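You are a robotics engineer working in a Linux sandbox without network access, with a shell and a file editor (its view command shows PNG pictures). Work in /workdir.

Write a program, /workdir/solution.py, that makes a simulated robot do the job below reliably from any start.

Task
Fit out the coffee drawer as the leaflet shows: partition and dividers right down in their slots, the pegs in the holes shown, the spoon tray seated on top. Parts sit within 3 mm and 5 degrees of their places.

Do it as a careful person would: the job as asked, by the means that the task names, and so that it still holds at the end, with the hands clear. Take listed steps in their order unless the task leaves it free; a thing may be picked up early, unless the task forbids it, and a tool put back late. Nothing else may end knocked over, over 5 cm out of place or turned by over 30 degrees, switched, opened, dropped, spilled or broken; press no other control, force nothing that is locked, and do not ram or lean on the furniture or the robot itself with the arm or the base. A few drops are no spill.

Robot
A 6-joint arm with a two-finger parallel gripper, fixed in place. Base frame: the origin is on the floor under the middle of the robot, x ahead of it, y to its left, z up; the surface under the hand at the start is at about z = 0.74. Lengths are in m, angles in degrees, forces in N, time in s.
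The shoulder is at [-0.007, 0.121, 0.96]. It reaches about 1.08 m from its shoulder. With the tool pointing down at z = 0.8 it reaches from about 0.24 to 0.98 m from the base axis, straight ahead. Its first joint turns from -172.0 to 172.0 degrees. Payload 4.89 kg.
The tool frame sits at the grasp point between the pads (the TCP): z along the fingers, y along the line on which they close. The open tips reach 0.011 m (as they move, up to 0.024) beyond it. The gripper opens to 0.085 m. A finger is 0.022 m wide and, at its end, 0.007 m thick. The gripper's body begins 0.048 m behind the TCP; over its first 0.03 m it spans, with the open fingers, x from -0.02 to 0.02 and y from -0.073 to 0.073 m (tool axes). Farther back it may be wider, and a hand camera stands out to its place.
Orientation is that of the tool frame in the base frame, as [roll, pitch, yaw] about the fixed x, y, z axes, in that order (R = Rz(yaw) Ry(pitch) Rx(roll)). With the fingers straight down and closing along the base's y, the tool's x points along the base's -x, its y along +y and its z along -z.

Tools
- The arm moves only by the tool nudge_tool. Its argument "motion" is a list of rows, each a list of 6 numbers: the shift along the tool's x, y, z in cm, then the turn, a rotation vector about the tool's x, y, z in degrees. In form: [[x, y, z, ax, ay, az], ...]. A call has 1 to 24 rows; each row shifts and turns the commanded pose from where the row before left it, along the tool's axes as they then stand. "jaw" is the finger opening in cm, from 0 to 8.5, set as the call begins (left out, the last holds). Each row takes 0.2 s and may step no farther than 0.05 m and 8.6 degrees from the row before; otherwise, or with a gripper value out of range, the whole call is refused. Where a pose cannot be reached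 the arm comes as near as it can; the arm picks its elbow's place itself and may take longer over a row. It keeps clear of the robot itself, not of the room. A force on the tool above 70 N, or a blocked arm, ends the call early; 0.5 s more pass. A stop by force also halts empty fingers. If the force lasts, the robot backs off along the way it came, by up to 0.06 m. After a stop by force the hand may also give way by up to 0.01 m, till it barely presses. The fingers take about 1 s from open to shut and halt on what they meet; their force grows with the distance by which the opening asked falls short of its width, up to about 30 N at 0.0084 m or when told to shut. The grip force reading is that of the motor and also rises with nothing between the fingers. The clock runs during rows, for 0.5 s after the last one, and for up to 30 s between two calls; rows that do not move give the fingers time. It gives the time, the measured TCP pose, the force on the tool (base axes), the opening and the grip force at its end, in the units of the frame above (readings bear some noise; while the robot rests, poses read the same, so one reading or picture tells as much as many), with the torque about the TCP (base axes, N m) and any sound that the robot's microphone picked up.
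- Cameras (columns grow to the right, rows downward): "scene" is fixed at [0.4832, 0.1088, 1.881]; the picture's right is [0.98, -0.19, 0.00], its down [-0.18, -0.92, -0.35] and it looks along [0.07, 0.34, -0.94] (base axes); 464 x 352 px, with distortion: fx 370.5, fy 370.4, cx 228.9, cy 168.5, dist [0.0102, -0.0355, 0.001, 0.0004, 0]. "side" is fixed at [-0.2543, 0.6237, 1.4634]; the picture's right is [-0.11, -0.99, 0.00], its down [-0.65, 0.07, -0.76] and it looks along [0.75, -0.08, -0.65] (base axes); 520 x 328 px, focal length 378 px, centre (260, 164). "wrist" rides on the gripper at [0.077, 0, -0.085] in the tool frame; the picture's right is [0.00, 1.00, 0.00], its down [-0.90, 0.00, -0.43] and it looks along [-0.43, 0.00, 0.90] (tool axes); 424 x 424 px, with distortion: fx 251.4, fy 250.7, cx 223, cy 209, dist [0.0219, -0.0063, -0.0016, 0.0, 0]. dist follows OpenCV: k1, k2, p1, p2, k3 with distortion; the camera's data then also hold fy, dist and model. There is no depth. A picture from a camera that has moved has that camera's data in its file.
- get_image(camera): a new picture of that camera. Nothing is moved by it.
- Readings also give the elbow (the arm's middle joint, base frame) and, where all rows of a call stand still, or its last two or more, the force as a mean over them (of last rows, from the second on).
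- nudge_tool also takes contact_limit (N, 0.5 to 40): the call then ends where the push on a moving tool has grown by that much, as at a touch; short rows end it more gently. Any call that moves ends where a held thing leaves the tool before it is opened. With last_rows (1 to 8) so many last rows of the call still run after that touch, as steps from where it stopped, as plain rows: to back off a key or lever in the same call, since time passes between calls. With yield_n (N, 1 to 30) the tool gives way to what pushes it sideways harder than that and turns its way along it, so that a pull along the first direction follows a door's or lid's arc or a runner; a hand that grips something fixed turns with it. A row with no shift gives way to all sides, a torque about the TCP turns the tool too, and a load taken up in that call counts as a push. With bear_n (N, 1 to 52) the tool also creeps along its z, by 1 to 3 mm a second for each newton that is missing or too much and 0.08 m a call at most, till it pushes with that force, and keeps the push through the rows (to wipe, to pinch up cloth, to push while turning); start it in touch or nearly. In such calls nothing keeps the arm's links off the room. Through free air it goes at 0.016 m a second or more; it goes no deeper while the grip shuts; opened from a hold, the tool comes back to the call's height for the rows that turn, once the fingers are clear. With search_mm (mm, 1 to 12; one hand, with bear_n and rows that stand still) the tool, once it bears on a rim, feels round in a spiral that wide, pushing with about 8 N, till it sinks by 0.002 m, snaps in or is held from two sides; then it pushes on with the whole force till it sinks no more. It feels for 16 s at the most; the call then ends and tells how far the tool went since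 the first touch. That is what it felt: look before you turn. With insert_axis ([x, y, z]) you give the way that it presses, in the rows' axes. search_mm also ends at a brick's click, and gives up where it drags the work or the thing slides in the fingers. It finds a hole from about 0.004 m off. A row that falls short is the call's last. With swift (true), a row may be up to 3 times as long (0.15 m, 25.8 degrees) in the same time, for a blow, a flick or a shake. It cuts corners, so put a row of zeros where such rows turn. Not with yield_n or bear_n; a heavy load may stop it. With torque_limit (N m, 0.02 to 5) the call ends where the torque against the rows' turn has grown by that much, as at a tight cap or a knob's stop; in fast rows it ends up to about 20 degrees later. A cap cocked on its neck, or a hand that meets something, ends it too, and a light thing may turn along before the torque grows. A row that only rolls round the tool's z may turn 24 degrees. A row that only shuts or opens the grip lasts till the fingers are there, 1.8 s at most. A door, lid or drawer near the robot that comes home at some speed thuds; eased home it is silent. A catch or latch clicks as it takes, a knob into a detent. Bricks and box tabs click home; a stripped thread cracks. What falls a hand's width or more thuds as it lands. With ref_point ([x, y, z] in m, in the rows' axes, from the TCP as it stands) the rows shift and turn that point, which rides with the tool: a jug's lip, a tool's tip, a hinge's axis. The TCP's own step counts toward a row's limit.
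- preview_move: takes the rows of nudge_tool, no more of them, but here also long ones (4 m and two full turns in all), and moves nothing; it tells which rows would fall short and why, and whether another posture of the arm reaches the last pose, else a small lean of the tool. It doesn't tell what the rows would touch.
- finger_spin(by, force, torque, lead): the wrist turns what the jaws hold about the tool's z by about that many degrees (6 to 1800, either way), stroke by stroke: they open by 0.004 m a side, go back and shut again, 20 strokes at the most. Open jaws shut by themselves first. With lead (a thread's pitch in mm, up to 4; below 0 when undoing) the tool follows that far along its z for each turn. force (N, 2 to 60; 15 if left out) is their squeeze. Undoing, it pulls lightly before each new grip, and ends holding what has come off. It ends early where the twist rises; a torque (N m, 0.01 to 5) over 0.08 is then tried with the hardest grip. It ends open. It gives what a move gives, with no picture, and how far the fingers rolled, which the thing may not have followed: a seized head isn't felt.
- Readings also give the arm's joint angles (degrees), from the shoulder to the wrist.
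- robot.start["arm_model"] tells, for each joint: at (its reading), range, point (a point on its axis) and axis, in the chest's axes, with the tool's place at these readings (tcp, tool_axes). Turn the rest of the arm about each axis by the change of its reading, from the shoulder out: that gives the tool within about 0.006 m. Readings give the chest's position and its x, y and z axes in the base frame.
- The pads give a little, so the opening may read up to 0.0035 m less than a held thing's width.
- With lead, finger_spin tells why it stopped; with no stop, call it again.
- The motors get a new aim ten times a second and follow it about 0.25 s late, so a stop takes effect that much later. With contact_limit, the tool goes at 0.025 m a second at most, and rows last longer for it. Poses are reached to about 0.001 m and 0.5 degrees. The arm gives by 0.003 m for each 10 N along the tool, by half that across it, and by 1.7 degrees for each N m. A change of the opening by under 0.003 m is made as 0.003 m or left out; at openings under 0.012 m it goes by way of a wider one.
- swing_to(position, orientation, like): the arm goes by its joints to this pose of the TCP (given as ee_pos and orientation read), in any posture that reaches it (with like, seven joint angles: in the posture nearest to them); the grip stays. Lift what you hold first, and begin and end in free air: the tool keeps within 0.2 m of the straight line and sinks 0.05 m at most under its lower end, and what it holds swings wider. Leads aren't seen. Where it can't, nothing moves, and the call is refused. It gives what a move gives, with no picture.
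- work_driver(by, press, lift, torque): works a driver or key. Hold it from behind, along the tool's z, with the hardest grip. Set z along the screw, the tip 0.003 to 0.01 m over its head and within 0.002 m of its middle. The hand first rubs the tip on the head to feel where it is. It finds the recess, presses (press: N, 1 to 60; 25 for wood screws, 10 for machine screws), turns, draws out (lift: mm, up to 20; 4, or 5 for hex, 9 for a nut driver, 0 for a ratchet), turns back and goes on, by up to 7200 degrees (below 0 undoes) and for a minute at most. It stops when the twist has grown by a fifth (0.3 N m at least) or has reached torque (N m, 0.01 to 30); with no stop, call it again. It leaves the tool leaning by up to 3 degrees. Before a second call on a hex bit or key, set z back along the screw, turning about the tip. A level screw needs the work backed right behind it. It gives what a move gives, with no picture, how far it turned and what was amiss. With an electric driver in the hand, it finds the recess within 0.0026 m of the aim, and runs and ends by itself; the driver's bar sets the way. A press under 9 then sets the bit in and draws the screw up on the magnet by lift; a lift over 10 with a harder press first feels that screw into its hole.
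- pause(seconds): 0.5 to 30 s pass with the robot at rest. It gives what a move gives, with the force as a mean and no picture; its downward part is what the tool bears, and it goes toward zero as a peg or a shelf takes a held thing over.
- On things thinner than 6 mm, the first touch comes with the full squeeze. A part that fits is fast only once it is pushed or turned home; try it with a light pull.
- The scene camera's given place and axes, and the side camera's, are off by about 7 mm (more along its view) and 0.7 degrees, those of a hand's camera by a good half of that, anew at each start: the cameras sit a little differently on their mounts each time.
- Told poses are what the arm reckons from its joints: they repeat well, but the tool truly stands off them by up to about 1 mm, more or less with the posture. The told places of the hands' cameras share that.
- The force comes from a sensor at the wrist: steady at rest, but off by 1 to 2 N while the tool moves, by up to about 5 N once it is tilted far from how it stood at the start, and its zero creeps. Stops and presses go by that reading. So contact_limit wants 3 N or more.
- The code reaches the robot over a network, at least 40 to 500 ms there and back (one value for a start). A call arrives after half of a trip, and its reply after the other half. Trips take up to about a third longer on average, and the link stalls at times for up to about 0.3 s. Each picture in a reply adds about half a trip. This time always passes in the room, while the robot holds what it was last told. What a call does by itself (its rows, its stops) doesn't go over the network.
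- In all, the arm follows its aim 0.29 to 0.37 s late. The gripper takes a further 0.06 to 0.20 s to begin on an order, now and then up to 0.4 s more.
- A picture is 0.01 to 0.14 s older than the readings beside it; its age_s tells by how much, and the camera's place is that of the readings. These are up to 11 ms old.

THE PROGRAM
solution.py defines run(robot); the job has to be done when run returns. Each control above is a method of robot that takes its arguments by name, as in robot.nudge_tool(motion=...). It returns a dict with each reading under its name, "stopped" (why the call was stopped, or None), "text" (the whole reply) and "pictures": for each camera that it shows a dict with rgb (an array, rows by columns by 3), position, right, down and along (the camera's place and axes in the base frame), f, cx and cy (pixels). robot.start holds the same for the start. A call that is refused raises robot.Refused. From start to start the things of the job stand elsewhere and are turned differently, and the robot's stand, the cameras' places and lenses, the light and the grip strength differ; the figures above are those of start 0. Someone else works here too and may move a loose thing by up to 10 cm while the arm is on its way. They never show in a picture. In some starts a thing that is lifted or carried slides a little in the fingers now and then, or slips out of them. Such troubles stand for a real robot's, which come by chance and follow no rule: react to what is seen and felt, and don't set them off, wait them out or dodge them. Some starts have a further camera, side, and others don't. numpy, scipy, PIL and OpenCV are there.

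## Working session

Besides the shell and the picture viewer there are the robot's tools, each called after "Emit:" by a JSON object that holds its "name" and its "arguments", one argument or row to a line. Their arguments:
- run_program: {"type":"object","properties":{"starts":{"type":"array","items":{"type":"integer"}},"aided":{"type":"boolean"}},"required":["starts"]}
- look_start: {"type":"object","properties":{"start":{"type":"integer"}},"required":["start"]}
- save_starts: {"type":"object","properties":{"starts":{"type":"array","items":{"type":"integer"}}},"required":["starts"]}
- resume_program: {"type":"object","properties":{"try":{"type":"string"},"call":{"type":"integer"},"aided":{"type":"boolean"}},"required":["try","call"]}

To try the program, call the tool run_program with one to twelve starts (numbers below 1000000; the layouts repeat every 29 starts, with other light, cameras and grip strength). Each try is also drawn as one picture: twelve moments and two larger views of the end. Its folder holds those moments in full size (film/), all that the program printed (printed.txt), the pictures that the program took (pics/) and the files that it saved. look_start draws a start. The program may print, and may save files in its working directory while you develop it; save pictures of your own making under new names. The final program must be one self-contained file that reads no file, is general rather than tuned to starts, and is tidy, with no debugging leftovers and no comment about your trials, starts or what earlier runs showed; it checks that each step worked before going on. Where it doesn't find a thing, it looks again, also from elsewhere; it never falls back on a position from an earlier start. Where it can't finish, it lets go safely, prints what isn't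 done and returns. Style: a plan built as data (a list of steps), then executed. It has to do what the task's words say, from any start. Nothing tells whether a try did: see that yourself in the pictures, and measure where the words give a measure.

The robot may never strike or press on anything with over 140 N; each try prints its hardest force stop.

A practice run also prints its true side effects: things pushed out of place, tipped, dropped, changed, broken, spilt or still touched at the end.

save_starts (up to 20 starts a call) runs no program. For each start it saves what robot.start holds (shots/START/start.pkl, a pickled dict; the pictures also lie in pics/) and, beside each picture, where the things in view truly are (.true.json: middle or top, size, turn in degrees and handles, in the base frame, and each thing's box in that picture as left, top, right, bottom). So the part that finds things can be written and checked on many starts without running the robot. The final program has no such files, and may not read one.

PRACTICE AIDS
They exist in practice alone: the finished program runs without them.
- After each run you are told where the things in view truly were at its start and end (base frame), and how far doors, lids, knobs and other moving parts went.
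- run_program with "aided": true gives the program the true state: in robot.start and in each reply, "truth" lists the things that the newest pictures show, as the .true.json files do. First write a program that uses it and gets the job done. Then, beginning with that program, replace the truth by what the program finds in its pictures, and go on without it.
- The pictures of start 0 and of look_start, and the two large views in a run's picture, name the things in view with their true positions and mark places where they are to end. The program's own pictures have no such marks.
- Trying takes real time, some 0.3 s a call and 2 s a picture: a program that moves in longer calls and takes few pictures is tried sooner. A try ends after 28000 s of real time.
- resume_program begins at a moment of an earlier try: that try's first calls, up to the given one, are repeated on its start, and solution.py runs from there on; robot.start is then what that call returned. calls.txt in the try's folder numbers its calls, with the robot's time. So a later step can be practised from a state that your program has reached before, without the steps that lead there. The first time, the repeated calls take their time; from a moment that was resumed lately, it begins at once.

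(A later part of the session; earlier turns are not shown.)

```bash
cd /workdir && ls -la . src runs && cat src/10_model.py
```

```text
.:
total 144
drwxr-xr-x  8 agent agent  4096 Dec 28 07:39 .
drwxr-xr-x 22 root  root   4096 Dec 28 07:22 ..
-rw-r--r--  1 agent agent  1069 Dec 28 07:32 body.py
-rw-r--r--  1 agent agent   309 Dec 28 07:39 build.py
-rw-r--r--  1 agent agent   562 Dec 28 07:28 cam.py
-rw-r--r--  1 agent agent  1585 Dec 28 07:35 col.py
-rw-r--r--  1 agent agent  2506 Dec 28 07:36 col2.py
-rw-r--r--  1 agent agent 31972 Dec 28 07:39 core.py
-rw-r--r--  1 agent agent  1842 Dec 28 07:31 geo1.py
-rw-r--r--  1 agent agent  1688 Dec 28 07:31 geo2.py
-rw-r--r--  1 agent agent  1768 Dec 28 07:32 geo3.py
-rw-r--r--  1 agent agent   937 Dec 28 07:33 geo4.py
-rw-r--r--  1 agent agent  1906 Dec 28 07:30 lib0.py
-rw-r--r--  1 agent agent   742 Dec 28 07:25 mont.py
drwxr-xr-x  2 agent agent  4096 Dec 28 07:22 pics
drwxr-xr-x  7 agent agent  4096 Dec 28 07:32 runs
drwxr-xr-x 31 agent agent  4096 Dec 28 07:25 shots
-rw-r--r--  1 agent agent  2975 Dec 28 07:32 solution.py
drwxr-xr-x  2 agent agent  4096 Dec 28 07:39 src
drwxr-xr-x  3 agent agent  4096 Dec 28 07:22 start0
-rw-r--r--  1 agent agent  1188 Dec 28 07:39 t1.py
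-rw-r--r--  1 agent agent   971 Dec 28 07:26 tab.py
-rw-r--r--  1 agent agent   220 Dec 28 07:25 up.py
drwxr-xr-x  2 agent agent  4096 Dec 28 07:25 v
-rw-r--r--  1 agent agent   276 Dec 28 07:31 x0.pkl
-rw-r--r--  1 agent agent   276 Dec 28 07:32 x0f.pkl
-rw-r--r--  1 agent agent   276 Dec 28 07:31 x1f.pkl
-rw-r--r--  1 agent agent   276 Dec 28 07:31 x3f.pkl

runs:
total 28
drwxr-xr-x 7 agent agent 4096 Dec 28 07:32 .
drwxr-xr-x 8 agent agent 4096 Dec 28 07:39 ..
drwxr-xr-x 3 agent agent 4096 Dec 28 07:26 003_start22
drwxr-xr-x 4 agent agent 4096 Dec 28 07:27 004_start0
drwxr-xr-x 4 agent agent 4096 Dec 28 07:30 005_start22
drwxr-xr-x 4 agent agent 4096 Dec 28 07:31 006_start22
drwxr-xr-x 4 agent agent 4096 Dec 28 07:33 007_start22

src:
total 44
drwxr-xr-x 2 agent agent  4096 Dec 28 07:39 .
drwxr-xr-x 8 agent agent  4096 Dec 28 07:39 ..
-rw-r--r-- 1 agent agent  7485 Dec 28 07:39 10_model.py
-rw-r--r-- 1 agent agent  7652 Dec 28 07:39 20_arm.py
-rw-r--r-- 1 agent agent 10711 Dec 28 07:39 30_view.py
-rw-r--r-- 1 agent agent  6124 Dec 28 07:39 40_find.py
"""Fits out the coffee drawer as its leaflet shows.

Lengths are in metres, angles in degrees, poses are 4x4 matrices.  The drawer's frame has its
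origin under the middle of the hole grid, x to the drawer's right and y to its back.
"""
from collections import namedtuple
from dataclasses import dataclass
from functools import cached_property
from itertools import product

import cv2
import numpy as np
from numpy.linalg import inv, norm
from scipy.ndimage import map_coordinates
from scipy.optimize import least_squares
from scipy.spatial.transform import Rotation


# ------------------------------------------------------------------------------------ geometry

UP = np.array([0.0, 0.0, 1.0])


def shift(x=0.0, y=0.0, z=0.0):
    pose = np.eye(4)
    pose[:3, 3] = x, y, z
    return pose


def turn(x=0.0, y=0.0, z=0.0):
    pose = np.eye(4)
    pose[:3, :3] = cv2.Rodrigues(np.radians([x, y, z], dtype=float))[0]
    return pose


def level_pose(x, y, z, yaw):
    return shift(x, y, z) @ turn(z=yaw)


def hand_pose(position, heading, tilt=0.0):
    """The tool pointing down, its camera looking along heading, leaning that way by tilt."""
    return shift(*position) @ turn(z=heading) @ turn(y=180 - tilt)


def moved(pose, points):
    return np.asarray(points, float) @ pose[:3, :3].T + pose[:3, 3]


def yaw_of(pose):
    return np.degrees(np.arctan2(pose[1, 0], pose[0, 0]))


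def turn_of(pose):
    return Rotation.from_matrix(pose[:3, :3]).as_rotvec(degrees=True)


def wrapped(angle):
    return (angle + 180) % 360 - 180


def apart(a, b):
    """Distance and angle between two poses."""
    step = inv(a) @ b
    return norm(step[:3, 3]), norm(turn_of(step))


def lattice(xs, ys, zs):
    return np.array(list(product(*map(np.atleast_1d, (xs, ys, zs)))), float)


def ring(radius, z, count=24):
    angles = np.arange(count) * 2 * np.pi / count
    return np.c_[radius * np.cos(angles), radius * np.sin(angles), np.full(count, z)]


def between(start, goal, step=0.01, swing=3.0, eased=False):
    """Poses on the straight way from start (left out) to goal."""
    distance, angle = apart(start, goal)
    count = int(np.ceil(max(distance / step, angle / swing, 1) * (1.5 if eased else 1)))
    share = np.arange(1, count + 1) / count
    if eased:
        share = share * share * (3 - 2 * share)
    rotation = turn_of(inv(start) @ goal)
    poses = np.tile(np.eye(4), (count, 1, 1))
    turns = Rotation.from_rotvec(np.outer(share, rotation), degrees=True).as_matrix()
    poses[:, :3, :3] = start[:3, :3] @ turns
    poses[:, :3, 3] = start[:3, 3] + np.outer(share, goal[:3, 3] - start[:3, 3])
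    return poses


class Box(namedtuple("Box", "pose half")):
    @staticmethod
    def spanning(xs, ys, zs):
        limits = np.array([xs, ys, zs], float)
        return Box(shift(*limits.mean(1)), abs(limits[:, 1] - limits[:, 0]) / 2)

    def at(self, pose):
        return Box(pose @ self.pose, self.half)

    @property
    def corners(self):
        return moved(self.pose, lattice([-1, 1], [-1, 1], [-1, 1]) * self.half)

    def distance(self, points):
        beyond = abs(moved(inv(self.pose), points)) - self.half
        return norm(np.maximum(beyond, 0), axis=-1) + np.minimum(beyond.max(-1), 0)

    def hides(self, eye, points):
        back = inv(self.pose)
        eye = moved(back, eye)
        rays = moved(back, points) - eye + 1e-12
        a, b = (-self.half - eye) / rays, (self.half - eye) / rays
        enter, leave = np.minimum(a, b).max(-1), np.maximum(a, b).min(-1)
        return (enter < leave) & (enter > 0) & (enter < 0.99)


# ------------------------------------------------------------------------------------- the kit

TABLE_Z, FLOOR_Z, BOARD_Z, RIM_Z = 0.740, 0.754, 0.7645, 0.826
RACK_Z, RACK_PITCH = 0.746, 0.036
HOLE_PITCH, HOLE_RADIUS = 0.032, 0.0049
HOLES = lattice((np.arange(4) - 1.5) * HOLE_PITCH, (np.arange(6) - 2.5) * HOLE_PITCH, BOARD_Z)
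PEG_RADIUS, PEG_BODY, PIN_RADIUS, PIN_LENGTH = 0.011, 0.058, 0.0048, 0.011
TRAY_FEET = 0.008

DRAWER_BOXES = [Box.spanning(*limits) for limits in (
    ((-0.2845, -0.2727), (-0.117, 0.117), (TABLE_Z, RIM_Z)),
    ((0.0875, 0.0995), (-0.117, 0.117), (TABLE_Z, RIM_Z)),
    ((-0.2845, 0.0995), (0.105, 0.117), (TABLE_Z, RIM_Z)),
    ((-0.2845, 0.0995), (-0.117, -0.105), (TABLE_Z, RIM_Z)),
    ((-0.2975, 0.1125), (-0.137, -0.117), (TABLE_Z, 0.846)),
    ((-0.160, -0.025), (-0.172, -0.137), (0.785, 0.836)),
    ((-0.2845, 0.0995), (-0.117, 0.117), (TABLE_Z, FLOOR_Z)),
    ((-0.086, 0.0875), (-0.105, 0.105), (TABLE_Z, BOARD_Z)))]
RACK_BOX = Box.spanning((-0.080, 0.080), (-0.105, 0.105), (TABLE_Z, 0.760))
BLOCK_BOX = Box.spanning((-0.105, 0.105), (-0.020, 0.020), (TABLE_Z, 0.760))
SHEET = shift(z=0.949) @ turn(x=54)
SHEET_HALF = (0.210, 0.164)
LEAFLET_BOXES = [Box.spanning((-0.212, 0.212), (-0.166, 0.166), (-0.03, 0.002)).at(SHEET),
                 Box.spanning((-0.217, 0.217), (-0.108, 0.100), (TABLE_Z, 0.820))]


@dataclass(frozen=True)
class Kind:
    """A sort of part.  Its frame lies in the middle of its main body, z up as it is fitted."""
    name: str
    size: tuple
    colour: str
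    notches: tuple = ()

    @property
    def half(self):
        return np.array(self.size) / 2

    @property
    def box(self):
        return Box(np.eye(4), self.half)


PARTITION = Kind("partition", (0.216, 0.009, 0.070), "red")
LONG = Kind("long divider", (0.216, 0.006, 0.050), "pale", (-0.052, 0.0, 0.052))
CROSS = Kind("cross divider", (0.1775, 0.006, 0.050), "brown")
PEG = Kind("peg", (2 * PEG_RADIUS, 2 * PEG_RADIUS, PEG_BODY), "red")
TRAY = Kind("spoon tray", (0.200, 0.056, 0.020), "red")
RACK_ORDER = (PARTITION, LONG, LONG, CROSS, CROSS, CROSS)

PEG_OUTLINE = np.vstack([ring(PEG_RADIUS, -PEG_BODY / 2), ring(PEG_RADIUS, PEG_BODY / 2 - 0.002),
                         ring(PEG_RADIUS - 0.002, PEG_BODY / 2)])
PIN_BOX = Box.spanning((-PIN_RADIUS, PIN_RADIUS), (-PIN_RADIUS, PIN_RADIUS),
                       (-PEG_BODY / 2 - PIN_LENGTH, -PEG_BODY / 2))


@dataclass(eq=False)
class Part:
    kind: Kind
    pose: np.ndarray

    @property
    def boxes(self):
        return [box.at(self.pose) for box in [self.kind.box] + [PIN_BOX] * (self.kind is PEG)]

    @property
    def outline(self):
        return PEG_OUTLINE if self.kind is PEG else self.kind.box.corners


# ------------------------------------------------------------------------------------ the plan

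Step = namedtuple("Step", "label kind place")

LANE_X, LANE_HALF = -0.1857, 0.029
PLAN = [
    Step("partition", PARTITION, level_pose(-0.0924, 0, FLOOR_Z + 0.035, 90)),
    Step("right long divider", LONG, level_pose(LANE_X + LANE_HALF, 0, FLOOR_Z + 0.025, 90)),
    Step("left long divider", LONG, level_pose(LANE_X - LANE_HALF, 0, FLOOR_Z + 0.025, 90)),
    Step("middle cross divider", CROSS, level_pose(LANE_X, 0, FLOOR_Z + 0.025, 0)),
    Step("back cross divider", CROSS, level_pose(LANE_X, 0.052, FLOOR_Z + 0.025, 0)),
    Step("front cross divider", CROSS, level_pose(LANE_X, -0.052, FLOOR_Z + 0.025, 0)),
    Step("back left peg", PEG, shift(-0.048, 0.048, BOARD_Z + PEG_BODY / 2)),
    Step("back right peg", PEG, shift(0.048, 0.048, BOARD_Z + PEG_BODY / 2)),
    Step("front left peg", PEG, shift(-0.048, -0.048, BOARD_Z + PEG_BODY / 2)),
    Step("front right peg", PEG, shift(0.048, -0.048, BOARD_Z + PEG_BODY / 2)),
    Step("spoon tray", TRAY, level_pose(LANE_X, 0, FLOOR_Z + 0.060, 90)),
]


class Trouble(Exception):
    """A move or a look did not turn out as it should."""
```

```bash
cd /workdir && cat src/20_arm.py src/30_view.py
```

```text
# ----------------------------------------------------------------------------------- the robot

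OPEN = 0.085


def tip_reach(gap):
    """How far the finger tips stand beyond the TCP at this opening."""
    return np.sqrt(0.0575 ** 2 - (gap / 2 - 0.0056) ** 2) - 0.033


def hand_spheres(gap):
    """The gripper and its camera as rows of x, y, z, radius in the tool frame."""
    tip, side = tip_reach(gap), gap / 2
    finger = [(x, side + 0.0035, tip - back, 0.0037)
              for x in (-0.0078, 0, 0.0078) for back in (0.0032, 0.010, 0.017, 0.024, 0.031)]
    for x in (-0.007, 0.007):
        finger += [(x, side + 0.008, tip - 0.039, 0.008), (x, side + 0.017, tip - 0.049, 0.010),
                   (x, side + 0.026, tip - 0.058, 0.010), (x, side / 2 + 0.040, -0.052, 0.012),
                   (x, 0.056 + side / 5, -0.068, 0.012), (x, 0.042, -0.080, 0.014)]
    for x in (-0.012, 0.012):
        finger += [(x, side / 2 + 0.010, -0.038, 0.009), (x, 0.014, -0.060, 0.012)]
    finger = np.array(finger)
    body = [(0, 0, -0.088, 0.036), (0, 0, -0.110, 0.041), (0, 0, -0.140, 0.042), (0, 0, -0.180, 0.046),
            (0.050, 0, -0.110, 0.020), (0.083, 0, -0.098, 0.026)]
    return np.vstack([finger, finger * (1, -1, 1, 1), body])


def hand_boxes(gap):
    """What of the hand its own camera sees, in the tool frame."""
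    tip, side = tip_reach(gap), gap / 2
    boxes = [Box.spanning((-0.030, 0.024), (-0.04, 0.04), (-0.075, -0.060))]
    for sign in (-1, 1):
        boxes += [Box.spanning(xs, sign * np.array(ys), zs) for xs, ys, zs in (
            ((-0.0115, 0.0115), (side, side + 0.009), (tip - 0.038, tip)),
            ((-0.015, 0.015), (side, side + 0.034), (tip - 0.060, tip - 0.030)),
            ((-0.020, 0.020), (side * 0.6, 0.075), (-0.075, tip - 0.042)))]
    return boxes


def part_spheres(kind):
    """A held part as spheres in its own frame."""
    if kind is PEG:
        pin = [(0, 0, -PEG_BODY / 2 - PIN_LENGTH + PIN_RADIUS, PIN_RADIUS)]
        return np.array([(0, 0, z, PEG_RADIUS) for z in (-0.019, 0, 0.019)] + pin)
    radius = 0.003
    spans = [np.linspace(-h, h, int(np.ceil(h / 0.012)) + 1) for h in kind.half - radius]
    return np.c_[lattice(*spans), np.full(np.prod([len(s) for s in spans]), radius)]


class Kinematics:
    """Closed-form posture of the arm (elbow up) from the robot's own description of its joints."""

    def __init__(self, start):
        model = start["arm_model"]
        points = np.array(model["point"]) + start["chest position"]
        axes, tcp = np.array(model["axis"]), np.array(model["tcp"]) + start["chest position"]
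        side = axes[1] / norm(axes[1])

        def in_plane(a, b):
            return norm(np.cross(points[a] - points[b], side))

        self.base = points[0]
        self.upper, self.fore = in_plane(1, 3), in_plane(3, 4)
        wrist = points[5] + axes[5] * ((points[6] - points[5]) @ axes[5])
        self.link = norm(np.cross(wrist - points[4], side))
        self.offset, self.tool = (wrist - self.base) @ side, norm(tcp - wrist)

    def bearing(self, position):
        return np.degrees(np.arctan2(position[1] - self.base[1], position[0] - self.base[0]))

    def solve(self, poses):
        """For each pose: the reach to spare (below 0 if there is none) and spheres round the arm."""
        x_axis, z_axis = poses[:, :3, 0], poses[:, :3, 2]
        wrist = poses[:, :3, 3] - self.tool * z_axis - self.base
        radius = np.maximum(np.hypot(wrist[:, 0], wrist[:, 1]), self.offset + 1e-6)
        pan = np.arctan2(wrist[:, 1], wrist[:, 0]) - np.arcsin(self.offset / radius)
        ahead = np.c_[np.cos(pan), np.sin(pan), 0 * pan]
        side = np.cross(UP, ahead)
        link = np.cross(z_axis, side)
        bend = norm(link, axis=1)
        link /= bend[:, None] + 1e-9
        roll = np.degrees(np.arctan2((np.cross(link, z_axis) * x_axis).sum(1), -(link * x_axis).sum(1)))
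        knuckle = wrist - self.link * link
        out, rise = (knuckle * ahead).sum(1), knuckle[:, 2]
        span = np.hypot(out, rise)
        spare = np.minimum(self.upper + self.fore - 0.004 - span, out - 0.20)
        spare[(abs(roll) > 168) | (bend < 0.35) | ((link * ahead).sum(1) < -0.1)] = -1
        cosine = (span ** 2 + self.upper ** 2 - self.fore ** 2) / (2 * span * self.upper)
        lift = np.arctan2(rise, out) + np.arccos(np.clip(cosine, -1, 1))
        elbow = self.upper * (np.cos(lift)[:, None] * ahead + np.outer(np.sin(lift), UP))
        forearm_end = knuckle - self.offset * side
        centres = [wrist, wrist - 0.03 * z_axis, wrist - 0.05 * link, knuckle, knuckle - 0.03 * link,
                   knuckle - 0.06 * side, forearm_end, forearm_end - 0.02 * side]
        centres += [forearm_end + share * (elbow - forearm_end) for share in (0.2, 0.4, 0.6)]
        return spare, np.stack(centres, 1) + self.base, np.array([0.052] * 8 + [0.045] * 3)

    def clearance(self, poses, spheres, boxes, margin=0.05):
        """Least gap of hand and arm to the boxes and the table at each pose; -1 out of reach."""
        poses = np.asarray(poses).reshape(-1, 4, 4)
        spare, arm, arm_radii = self.solve(poses)
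        result = np.full(len(poses), -1.0)
        good = spare > 0
        hand = spheres[:, :3] @ poses[good, :3, :3].transpose(0, 2, 1) + poses[good, None, :3, 3]
        centres, radii = np.concatenate([hand, arm[good]], 1), np.r_[spheres[:, 3], arm_radii]
        gaps = np.minimum(centres[..., 2] - radii - TABLE_Z + 0.003, margin)
        for box in boxes:
            near = centres[..., 2] - radii < box.corners[:, 2].max() + margin
            gaps[near] = np.minimum(gaps[near], box.distance(centres[near]) - radii[near.nonzero()[1]])
        result[good] = gaps.min(1)
        return result


class Arm:
    """Moves the tool to poses in the base frame and keeps its latest readings."""

    def __init__(self, robot):
        self.robot, self.reading = robot, robot.start

    @property
    def pose(self):
        pose = shift(*self.reading["ee_pos"])
        pose[:3, :3] = Rotation.from_euler("xyz", self.reading["orientation"], degrees=True).as_matrix()
        return pose

    @property
    def gap(self):
        return self.reading["finger_gap"]

    @property
    def force(self):
        return np.array(self.reading.get("mean force", self.reading["wrist_force"]), float)

    def send(self, rows, **options):
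        """Runs the rows; tells whether they all ran."""
        for first in range(0, len(rows), 24):
            self.reading = self.robot.nudge_tool(motion=rows[first:first + 24], **options)
            if self.reading["stopped"]:
                return False
        return True

    def follow(self, poses, settle=1, **options):
        rows, last = [], self.pose
        for pose in poses:
            step = inv(last) @ pose
            rows.append([float(value) for value in (*step[:3, 3] * 100, *turn_of(step))])
            last = pose
        return self.send(rows + [[0.0] * 6] * settle, **options)

    def glide(self, *goals, step=0.04, **options):
        poses, last = [], self.pose
        for goal in goals:
            poses.extend(between(last, goal, step, 8.0, eased=True))
            last = goal
        return self.follow(poses, **options)

    def feel(self, goal, limit, step=0.004):
        """Goes slowly towards goal; tells whether it got there without meeting anything."""
        return self.follow(between(self.pose, goal, step, 1.0), settle=0, contact_limit=limit)

    def rest(self, rows=3, **options):
        return self.send([[0.0] * 6] * rows, **options)

    def set_gap(self, gap):
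        self.rest(1, jaw=round(float(gap) * 100, 2))


# ------------------------------------------------------------------------------------ pictures

def soft(value, threshold, width):
    return np.clip((value - threshold) / width, -1, 1)


def table_tint(rgb):
    """The colour cast of a picture, read off its grey parts."""
    pixels = np.log(cv2.blur(rgb, (5, 5))[::4, ::4].reshape(-1, 3) + 4.0)
    tints, tint = pixels - pixels[:, 1:2], np.zeros(3)
    for width in (0.2, 0.1):
        grey = (abs(tints - tint).max(1) < width) & (pixels[:, 1] > 4.0) & (pixels[:, 1] < 5.3)
        if grey.sum() > 100:
            tint = np.median(tints[grey], 0)
    return np.exp(tint)


class View:
    """One picture with its camera.  'told' is the camera's pose as given, 'pose' as corrected."""

    def __init__(self, picture, tint=None, correction=np.eye(4)):
        rgb = np.asarray(picture["rgb"], np.float32)
        self.tint = table_tint(rgb) if tint is None else tint
        self.rgb = (rgb / self.tint).astype(np.float32)
        self.focal = np.array([picture["f"], picture.get("fy", picture["f"])], float)
        self.centre = np.array([picture["cx"], picture["cy"]], float) - 0.5
        self.dist = np.array(picture.get("dist", np.zeros(5)), float)
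        self.told = shift(*picture["position"])
        axes = np.array([picture["right"], picture["down"], picture["along"]], float).T
        self.told[:3, :3] = Rotation.from_matrix(axes).as_matrix()
        self.pose = self.told @ correction
        self.free = np.ones(rgb.shape[:2], np.float32)
        self.tool = None

    @property
    def eye(self):
        return self.pose[:3, 3]

    def project(self, points, pose=None):
        local = moved(inv(self.pose if pose is None else pose), points)
        depth = np.maximum(local[..., 2], 1e-3)
        x, y = np.clip(local[..., 0] / depth, -30, 30), np.clip(local[..., 1] / depth, -30, 30)
        k1, k2, p1, p2, k3 = self.dist
        r2 = np.minimum(x * x + y * y, 1.6)
        gain = 1 + r2 * (k1 + r2 * (k2 + r2 * k3))
        bent = np.stack([x * gain + 2 * p1 * x * y + p2 * (r2 + 2 * x * x),
                         y * gain + 2 * p2 * x * y + p1 * (r2 + 2 * y * y)], -1)
        return bent * self.focal + self.centre

    def on_plane(self, pixels, z):
        ideal = cv2.undistortPoints(((pixels - self.centre) / self.focal)[:, None], np.eye(3), self.dist)
        rays = np.c_[ideal[:, 0], np.ones(len(pixels))] @ self.pose[:3, :3].T
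        return self.eye + rays * ((z - self.eye[2]) / np.minimum(rays[:, 2:], -1e-3))

    def cover(self, points, grow=0):
        """Mask of the pixels that the convex body with these corners covers."""
        mask = np.zeros(self.free.shape, np.uint8)
        hull = cv2.convexHull(np.round(self.project(points) * 16).astype(np.int32))
        cv2.fillConvexPoly(mask, hull, 1, shift=4)
        return cv2.dilate(mask, np.ones((2 * grow + 1, 2 * grow + 1), np.uint8)) > 0

    def read(self, image, pixels, order=1):
        return map_coordinates(image, [pixels[..., 1], pixels[..., 0]], order=order, cval=0.0)

    def sees(self, points, boxes=()):
        seen = self.read(self.free, self.project(points)) > 0.99
        for box in boxes:
            seen &= ~box.hides(self.eye, points)
        return seen

    @cached_property
    def levels(self):
        """Channels that are linear in the light, for placing edges."""
        r, g, b = np.moveaxis(self.rgb, 2, 0)
        return {"red": r - 1.55 * g + 0.55 * b, "light": (r + g) / 2, "dark": -(r + g) / 2,
                "pale": (r + g) / 2 - 0.3 * b, "brown": r - 0.7 * b}

    @cached_property
    def marks(self):
        """Maps that read 1 where a thing of some colour shows and -1 where it does not."""
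        r, g, b = np.moveaxis(np.log(cv2.GaussianBlur(self.rgb, (0, 0), 0.7) + 4), 2, 0)
        red = soft((r - g) - 0.55 * (g - b), 0.22, 0.08)
        warm = soft(0.6 * (r - g) + (g - b), 0.19, 0.08)
        light = (r + g) / 2
        grey_level = np.median(light[(warm < 0) & (self.free > 0)]) if (warm < 0).any() else light.mean()
        return {"red": red, "warm": warm, "wood": np.minimum(warm, -red),
                "white": np.minimum(soft(b, grey_level + 0.15, 0.1), soft(r - b, 0.3, -0.05)),
                "ridge": soft(light - cv2.GaussianBlur(light, (0, 0), 5), 0.0, 0.3)}


Patch = namedtuple("Patch", "mark points weight")
Outline = namedtuple("Outline", "level corners")


def score_map(views, patches, frame, xs, ys, yaws, cell, boxes=(), marks=None):
    """How well a pattern fits at each yaw, y and x of a level frame, from -1 to 1."""
    pad = int(max(norm(patch.points[:, :2], axis=1).max() for patch in patches) / cell) + 2
    width, height = int((xs[1] - xs[0]) / cell) + 1, int((ys[1] - ys[0]) / cell) + 1
    x, y = np.meshgrid(xs[0] + np.arange(-pad, width + pad) * cell,
                       ys[0] + np.arange(-pad, height + pad) * cell)
    scores, maps = np.zeros((len(yaws), height, width), np.float32), {}
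    for patch in patches:
        for z in np.unique(patch.points[:, 2]):
            if (patch.mark, z) not in maps:
                ground = moved(frame, np.stack([x, y, np.full_like(x, z)], -1))
                seen = np.array([view.sees(ground, boxes) for view in views])
                values = np.array([view.read((marks[view] if marks else view.marks)[patch.mark],
                                             view.project(ground)) for view in views])
                maps[patch.mark, z] = ((values * seen).sum(0) / np.maximum(seen.sum(0), 1)).astype(np.float32)
            layer = maps[patch.mark, z] * np.float32(patch.weight / len(patch.points))
            for score, yaw in zip(scores, yaws):
                spots = moved(turn(z=yaw), patch.points[patch.points[:, 2] == z])[:, :2]
                for i, j in np.round(spots / cell).astype(int) + pad:
                    score += layer[j:j + height, i:i + width]
    return scores / sum(abs(patch.weight) for patch in patches)


def search(views, patches, frame, xs, ys, yaws, cell=0.003, **options):
    """The level pose within the given ranges of a frame at which a pattern fits best, and its score."""
    scores = score_map(views, patches, frame, xs, ys, yaws, cell, **options)
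    k, j, i = np.unravel_index(scores.argmax(), scores.shape)
    return frame @ level_pose(xs[0] + i * cell, ys[0] + j * cell, 0, yaws[k]), float(scores[k, j, i])


Edges = namedtuple("Edges", "points pixels normals tried")


def find_edges(view, pose, outlines, reach, boxes=(), avoid=None):
    """Follows the outlines of convex bodies and finds where, across them, their level falls."""
    found, tried = [], 0
    across = np.arange(-reach - 1, reach + 1.01, 0.5)
    for outline in outlines:
        pixels = view.project(moved(pose, outline.corners))
        hull = cv2.convexHull(pixels.astype(np.float32), returnPoints=False).ravel()
        lengths = norm(pixels[np.roll(hull, -1)] - pixels[hull], axis=1)
        ends = np.cumsum(lengths)
        along = np.arange(0.7, ends[-1], max(1.5, ends[-1] / 600))
        side = np.searchsorted(ends, along)
        share = (1 - (ends[side] - along) / lengths[side])[:, None]
        first, second = outline.corners[hull[side]], outline.corners[np.roll(hull, -1)[side]]
        points = first + share * (second - first)
        start = view.project(moved(pose, points))
        tangents = view.project(moved(pose, points + 0.01 * (second - first))) - start
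        normals = tangents[:, ::-1] * (1, -1) / (norm(tangents, axis=1, keepdims=True) + 1e-12)
        lines = start[:, None] + across[None, :, None] * normals[:, None]
        usable = view.sees(moved(pose, points), boxes) & (view.read(view.free, lines).min(1) > 0.99)
        if avoid is not None:
            usable &= view.read(avoid.astype(np.float32), start + 1.5 * normals) < 0.1
        points, start, normals, lines = points[usable], start[usable], normals[usable], lines[usable]
        tried += len(points)
        if not len(points):
            continue
        sideways = normals[:, None, ::-1] * (1, -1)
        profile = sum(view.read(view.levels[outline.level], lines + k * sideways) for k in (-0.7, 0, 0.7)) / 3
        fall = profile[:, :-2] - profile[:, 2:]
        offsets = across[1:-1]
        peak = 1 + (fall * np.exp(-0.5 * (offsets / (reach + 0.5)) ** 2))[:, 1:-1].argmax(1)
        before, top, after = (fall[np.arange(len(peak)), peak + k] for k in (-1, 0, 1))
        lift = np.clip(0.5 * (after - before) / np.maximum(2 * top - before - after, 1e-3), -1, 1)
        clear = (top > 4) & (top > 0.9 * np.maximum(before, after))
        edge = start + (offsets[peak] + 0.5 * lift)[:, None] * normals
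        found.append((points[clear], edge[clear], normals[clear]))
    if not found:
        return Edges(np.zeros((0, 3)), np.zeros((0, 2)), np.zeros((0, 2)), 0)
    return Edges(*map(np.concatenate, zip(*found)), tried)


def edge_errors(view, pose, edges, camera=None):
    return ((view.project(moved(pose, edges.points), camera) - edges.pixels) * edges.normals).sum(1)


def nudged(pose, change):
    return pose @ shift(*change[:3]) @ turn(*change[3:6])


Fit = namedtuple("Fit", "pose support count")


def fit_pose(views, pose, outlines, freedom, reaches=(6, 3, 2, 2), boxes=(), avoid=None, carried=False):
    """Lays outlines onto the pictures' edges.

    freedom tells how far the pose may be off along and about its own axes.  With carried, the pose
    is one in the tool's frame.  support is the share of the outline that was found in its place.
    """
    freedom = np.array(freedom, float)
    loose = freedom > 0
    frames = [view.tool if carried else np.eye(4) for view in views]

    def posed(values):
        change = np.zeros(6)
        change[loose] = values * freedom[loose]
        return nudged(pose, change)

    def errors(values):
        trial = posed(values)
        return np.concatenate([edge_errors(view, frame @ trial, found)
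                               for view, frame, found in zip(views, frames, edges)])

    values = np.zeros(loose.sum())
    for reach in reaches:
        edges = [find_edges(view, frame @ posed(values), outlines, reach, boxes, avoid and avoid[view])
                 for view, frame in zip(views, frames)]
        if sum(len(found.points) for found in edges) < 10:
            return Fit(pose, 0.0, 0)
        scale = reach / 4

        def cost(trial):
            error = errors(trial)
            return np.r_[np.sign(error) * scale * np.sqrt(np.log1p((error / scale) ** 2)), trial]

        values = least_squares(cost, values, diff_step=1e-4, max_nfev=15, x_scale=1.0).x
    count = int((abs(errors(values)) < 1.0).sum())
    return Fit(posed(values), count / max(sum(found.tried for found in edges), 1), count)
```

```bash
cd /workdir && cat src/40_find.py; cat build.py t1.py tab.py mont.py
```

```text
# ------------------------------------------------------------------------------ finding things

HOLE_OUTLINES = [Outline("dark", ring(HOLE_RADIUS, 0, 12) + hole) for hole in HOLES]


def dark_spots(view):
    """Where small dark spots on wood show, taken to lie at the height of the hole board."""
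    centre = view.on_plane(view.centre[None], BOARD_Z)[0]
    size = 2 * HOLE_RADIUS * view.focal[0] / norm(centre - view.eye)
    light = np.log(view.levels["light"] + 4)
    width = int(size * 0.9 + 1.5) * 2 + 1
    depth = cv2.GaussianBlur(cv2.morphologyEx(light, cv2.MORPH_BLACKHAT, np.ones((width, width))),
                             (0, 0), size / 3.5)
    peaks = (depth == cv2.dilate(depth, np.ones((width, width)))) & (depth > 0.15) & (view.free > 0)
    peaks &= cv2.blur(view.marks["wood"], (2 * width + 1, 2 * width + 1)) > 0.2
    pixels = np.argwhere(peaks)[:, ::-1].astype(float)
    return view.on_plane(pixels, BOARD_Z) if len(pixels) else np.zeros((0, 3))


def find_drawer(view, base):
    """The drawer's frame from its grid of holes, or None."""
    spots = dark_spots(view)[:, :2]
    steps = spots[None] - spots[:, None]
    best = (0, None)
    for i, j in np.argwhere(abs(norm(steps, axis=2) - HOLE_PITCH) < 0.005):
        pose = level_pose(*spots[i], 0, np.degrees(np.arctan2(steps[i, j, 1], steps[i, j, 0])))
        if (spots[i] - base[:2]) @ pose[:2, 1] < 0:
            continue
        for radius in (1.6, 3.0, 6.0):
            local = (spots - pose[:2, 3]) @ pose[:2, :2] / HOLE_PITCH
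            cells = np.round(local)
            on_grid = (norm(local - cells, axis=1) < 0.22) & (norm(cells, axis=1) < radius)
            if on_grid.sum() < 4:
                break
            pose = level_match(cells[on_grid] * HOLE_PITCH, spots[on_grid])
        else:
            for corner in product(range(-3, 1), range(-5, 1)):
                inside = on_grid & ((cells >= corner) & (cells < np.add(corner, (4, 6)))).all(1)
                if inside.sum() > best[0]:
                    model = (cells[inside] - corner - (1.5, 2.5)) * HOLE_PITCH
                    best = (inside.sum(), level_match(model, spots[inside]))
    return best[1] if best[0] >= 22 else None


def level_match(model, seen):
    """The level pose that lays the plane points of model best onto those seen."""
    a, b = (points @ (1, 1j) for points in (model, seen))
    spin = np.vdot(a - a.mean(), b - b.mean())
    origin = b.mean() - a.mean() * spin / abs(spin)
    return level_pose(origin.real, origin.imag, 0, np.degrees(np.angle(spin)))


def calibrate(views, drawers):
    """How the hand camera truly sits, and the drawer's frame, from several views of the holes."""
    edges = []
    for view, drawer in zip(views, drawers):
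        own = fit_pose([view], drawer, HOLE_OUTLINES, (0.005, 0.005, 0.01, 2, 2, 2), (3, 2), DRAWER_BOXES_AT(drawer))
        edges.append(find_edges(view, own.pose, HOLE_OUTLINES, 2, DRAWER_BOXES_AT(drawer)))
    freedom = np.array([0.004] * 3 + [0.4] * 3 + [0.02, 0.02, 0.002, 1e-6, 1e-6, 3])

    def errors(values):
        change = values * freedom
        mount, drawer = nudged(np.eye(4), change[:6]), nudged(drawers[0], change[6:])
        return np.concatenate([edge_errors(view, drawer, found, view.told @ mount)
                               for view, found in zip(views, edges)])

    values = least_squares(lambda trial: np.r_[errors(trial), trial], np.zeros(12), loss="soft_l1",
                           f_scale=0.4, diff_step=1e-4).x
    change = values * freedom
    return nudged(np.eye(4), change[:6]), nudged(drawers[0], change[6:]), np.median(abs(errors(values)))


def DRAWER_BOXES_AT(drawer):
    return [box.at(drawer) for box in DRAWER_BOXES[:6]]


def rack_place(slot):
    return shift(y=(slot - 2.5) * RACK_PITCH, z=RACK_Z + RACK_ORDER[slot].half[2])


def rack_patches(slots):
    """The rack as seen from above with plates in these slots."""
    along, across = np.linspace(-0.07, 0.07, 6), np.linspace(-0.095, 0.095, 8)
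    patches = [Patch("warm", lattice(along, across, 0.752), 1.0),
               Patch("warm", np.vstack([lattice((-0.13, 0.13), across, 0.752),
                                        lattice(along, (-0.135, 0.135), 0.752)]), -1.0)]
    for slot in slots:
        kind, (_, y, z) = RACK_ORDER[slot], rack_place(slot)[:3, 3]
        length, top = kind.half[0], round(z + kind.half[2], 4)
        line = np.linspace(-length + 0.003, length - 0.003, 14)
        patches += [Patch("red" if kind is PARTITION else "ridge", lattice(line, y, top), 1.0),
                    Patch("warm", lattice((-length + 0.004, length - 0.004), y, top), 0.2),
                    Patch("warm", lattice((-length - 0.006, length + 0.006), y, top), -0.2)]
    return patches


def top_outlines(kind):
    """The pieces of a plate's top edge."""
    length, thickness, height = kind.half
    cuts = [-length, *(notch + side for notch in kind.notches for side in (-0.0035, 0.0035)), length]
    return [Outline(kind.colour, lattice(piece, (-thickness, thickness), height))
            for piece in zip(cuts[::2], cuts[1::2])]


def leaflet_patches():
    width, height = SHEET_HALF
    rows, columns = np.linspace(-height + 0.02, 0.06, 5), np.linspace(-width + 0.02, width - 0.02, 9)

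    def border(inset):
        return moved(SHEET, np.vstack([lattice(columns, -height + inset, 0),
                                       lattice((-width + inset, width - inset), rows, 0)])).round(4)

    return [Patch("white", border(0.005), 1.0), Patch("white", border(0.014), 0.5),
            Patch("white", border(-0.006), -1.0), Patch("white", border(-0.02), -0.5)]


def slab_patches(mark, half, z):
    """A flat thing of one colour with other colours round it."""
    length, width = half[:2]
    along, across = np.linspace(-length + 0.004, length - 0.004, 12), np.linspace(-width + 0.004, width - 0.004, 3)
    around = np.vstack([lattice(along, (-width - 0.008, width + 0.008), z),
                        *[lattice((-length - 0.008, length + 0.008), across, z)] * 2])
    return [Patch(mark, lattice(along, across, z), 1.0), Patch(mark, around, -0.4)]
import glob,sys
src=''.join(open(f).read() for f in sorted(glob.glob('/workdir/src/[0-9]*.py')))
open('/workdir/core.py','w').write(src)
if len(sys.argv)>1 and sys.argv[1]!='final': src+=''.join(open('/workdir/'+f).read() for f in sys.argv[1:])
if len(sys.argv)>1: open('/workdir/solution.py','w').write(src)
from core import *
import pickle,time,glob
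from tab import things
for i in range(29):
    s=pickle.load(open(f'shots/{i}/start.pkl','rb')); K=Kinematics(s)
    d=[o for o in things(i) if o['name']=='coffee drawer'][0]; D=level_pose(*d['centre'][:2],0,d['yaw'])@shift(0.0927,0.027)
    t=time.time(); v=View(s['pictures']['scene']); f=find_drawer(v,K.base)
    print(i,len(dark_spots(v)),None if f is None else ((inv(D)@f)[:2,3].round(3).tolist(),round(yaw_of(inv(D)@f),1)),round(time.time()-t,2),end=' | ')
print(vars(K))
a=Arm(type('R',(),{'start':s})); print(K.solve(a.pose[None])[0],s['joint angles'])
P=[pickle.load(open(f,'rb'))['pictures']['wrist'] for f in sorted(glob.glob('runs/005_start22/v??.pkl'))]
tint=View(P[0]).tint; V=[View(p,tint) for p in P]
Ds=[find_drawer(v,K.base) for v in V]; print([k for k,d in enumerate(Ds) if d is not None])
for sel in ([0,1,2,3,6,7,8,9,10,11,12,22],[0,3,8],[1,3,8,9],[0,1,3,8,9,6],[0,2,7,6]):
    sel=[k for k in sel if Ds[k] is not None]
    t=time.time(); m,D,e=calibrate([V[k] for k in sel],[Ds[k] for k in sel]); print(sel,(m[:3,3]*1000).round(2),turn_of(m).round(2),D[:3,3].round(4),yaw_of(D).round(2),e.round(2),round(time.time()-t,1))
import json,pickle,glob,numpy as np
def things(i):
    out={}
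    for c in ('scene','side','wrist'):
        try: t=json.load(open(f'shots/{i}/pics/000_{c}.true.json'))['things']
        except: continue
        for o in t: out[(o['name'],tuple(o['centre']))]=o
    return list(out.values())
if __name__=='__main__':
  for i in range(29):
    t=things(i)
    d=[o for o in t if o['name']=='coffee drawer'][0]
    a=np.radians(d['yaw']);R=np.array([[np.cos(a),-np.sin(a)],[np.sin(a),np.cos(a)]])
    s=f"{i} D{d['centre']} {d['yaw']} r={np.hypot(*d['centre'][:2]):.2f}\n   "
    for o in t:
        if o['name'] in('coffee drawer','long divider','cross divider'):continue
        p=R.T@(np.array(o['centre'][:2])-d['centre'][:2])
        s+=f" {o['name'].split()[-1][:4]}({p[0]*1000:.0f},{p[1]*1000:.0f},{(o['yaw']-d['yaw']+180)%360-180:.0f}{'L' if o['tilt']>10 else 'B' if o['centre'][2]==0.783 else ''} r{np.hypot(o['centre'][0]-0.06,o['centre'][1]):.2f})"
    print(s)
import sys,cv2,numpy as np
def mont(ims,cols,labels=None):
    h=max(i.shape[0] for i in ims); w=max(i.shape[1] for i in ims)
    rows=(len(ims)+cols-1)//cols
    out=np.zeros((rows*h,cols*w,3),np.uint8)
    for k,i in enumerate(ims):
        y,x=k//cols*h,k%cols*w
        out[y:y+i.shape[0],x:x+i.shape[1]]=i
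        if labels: cv2.putText(out,str(labels[k]),(x+4,y+16),0,0.55,(0,255,255),2)
    return out
if __name__=='__main__':
    out=sys.argv[1]; cols=int(sys.argv[2]); s=float(sys.argv[3])
    fs=sys.argv[4:]
    ims=[cv2.resize(cv2.imread(f),None,fx=s,fy=s,interpolation=cv2.INTER_CUBIC if s>1 else cv2.INTER_AREA) for f in fs]
    cv2.imwrite(out,mont(ims,cols,[f.replace('shots/','').replace('/pics/',' ')[-22:-4] for f in fs]))
```

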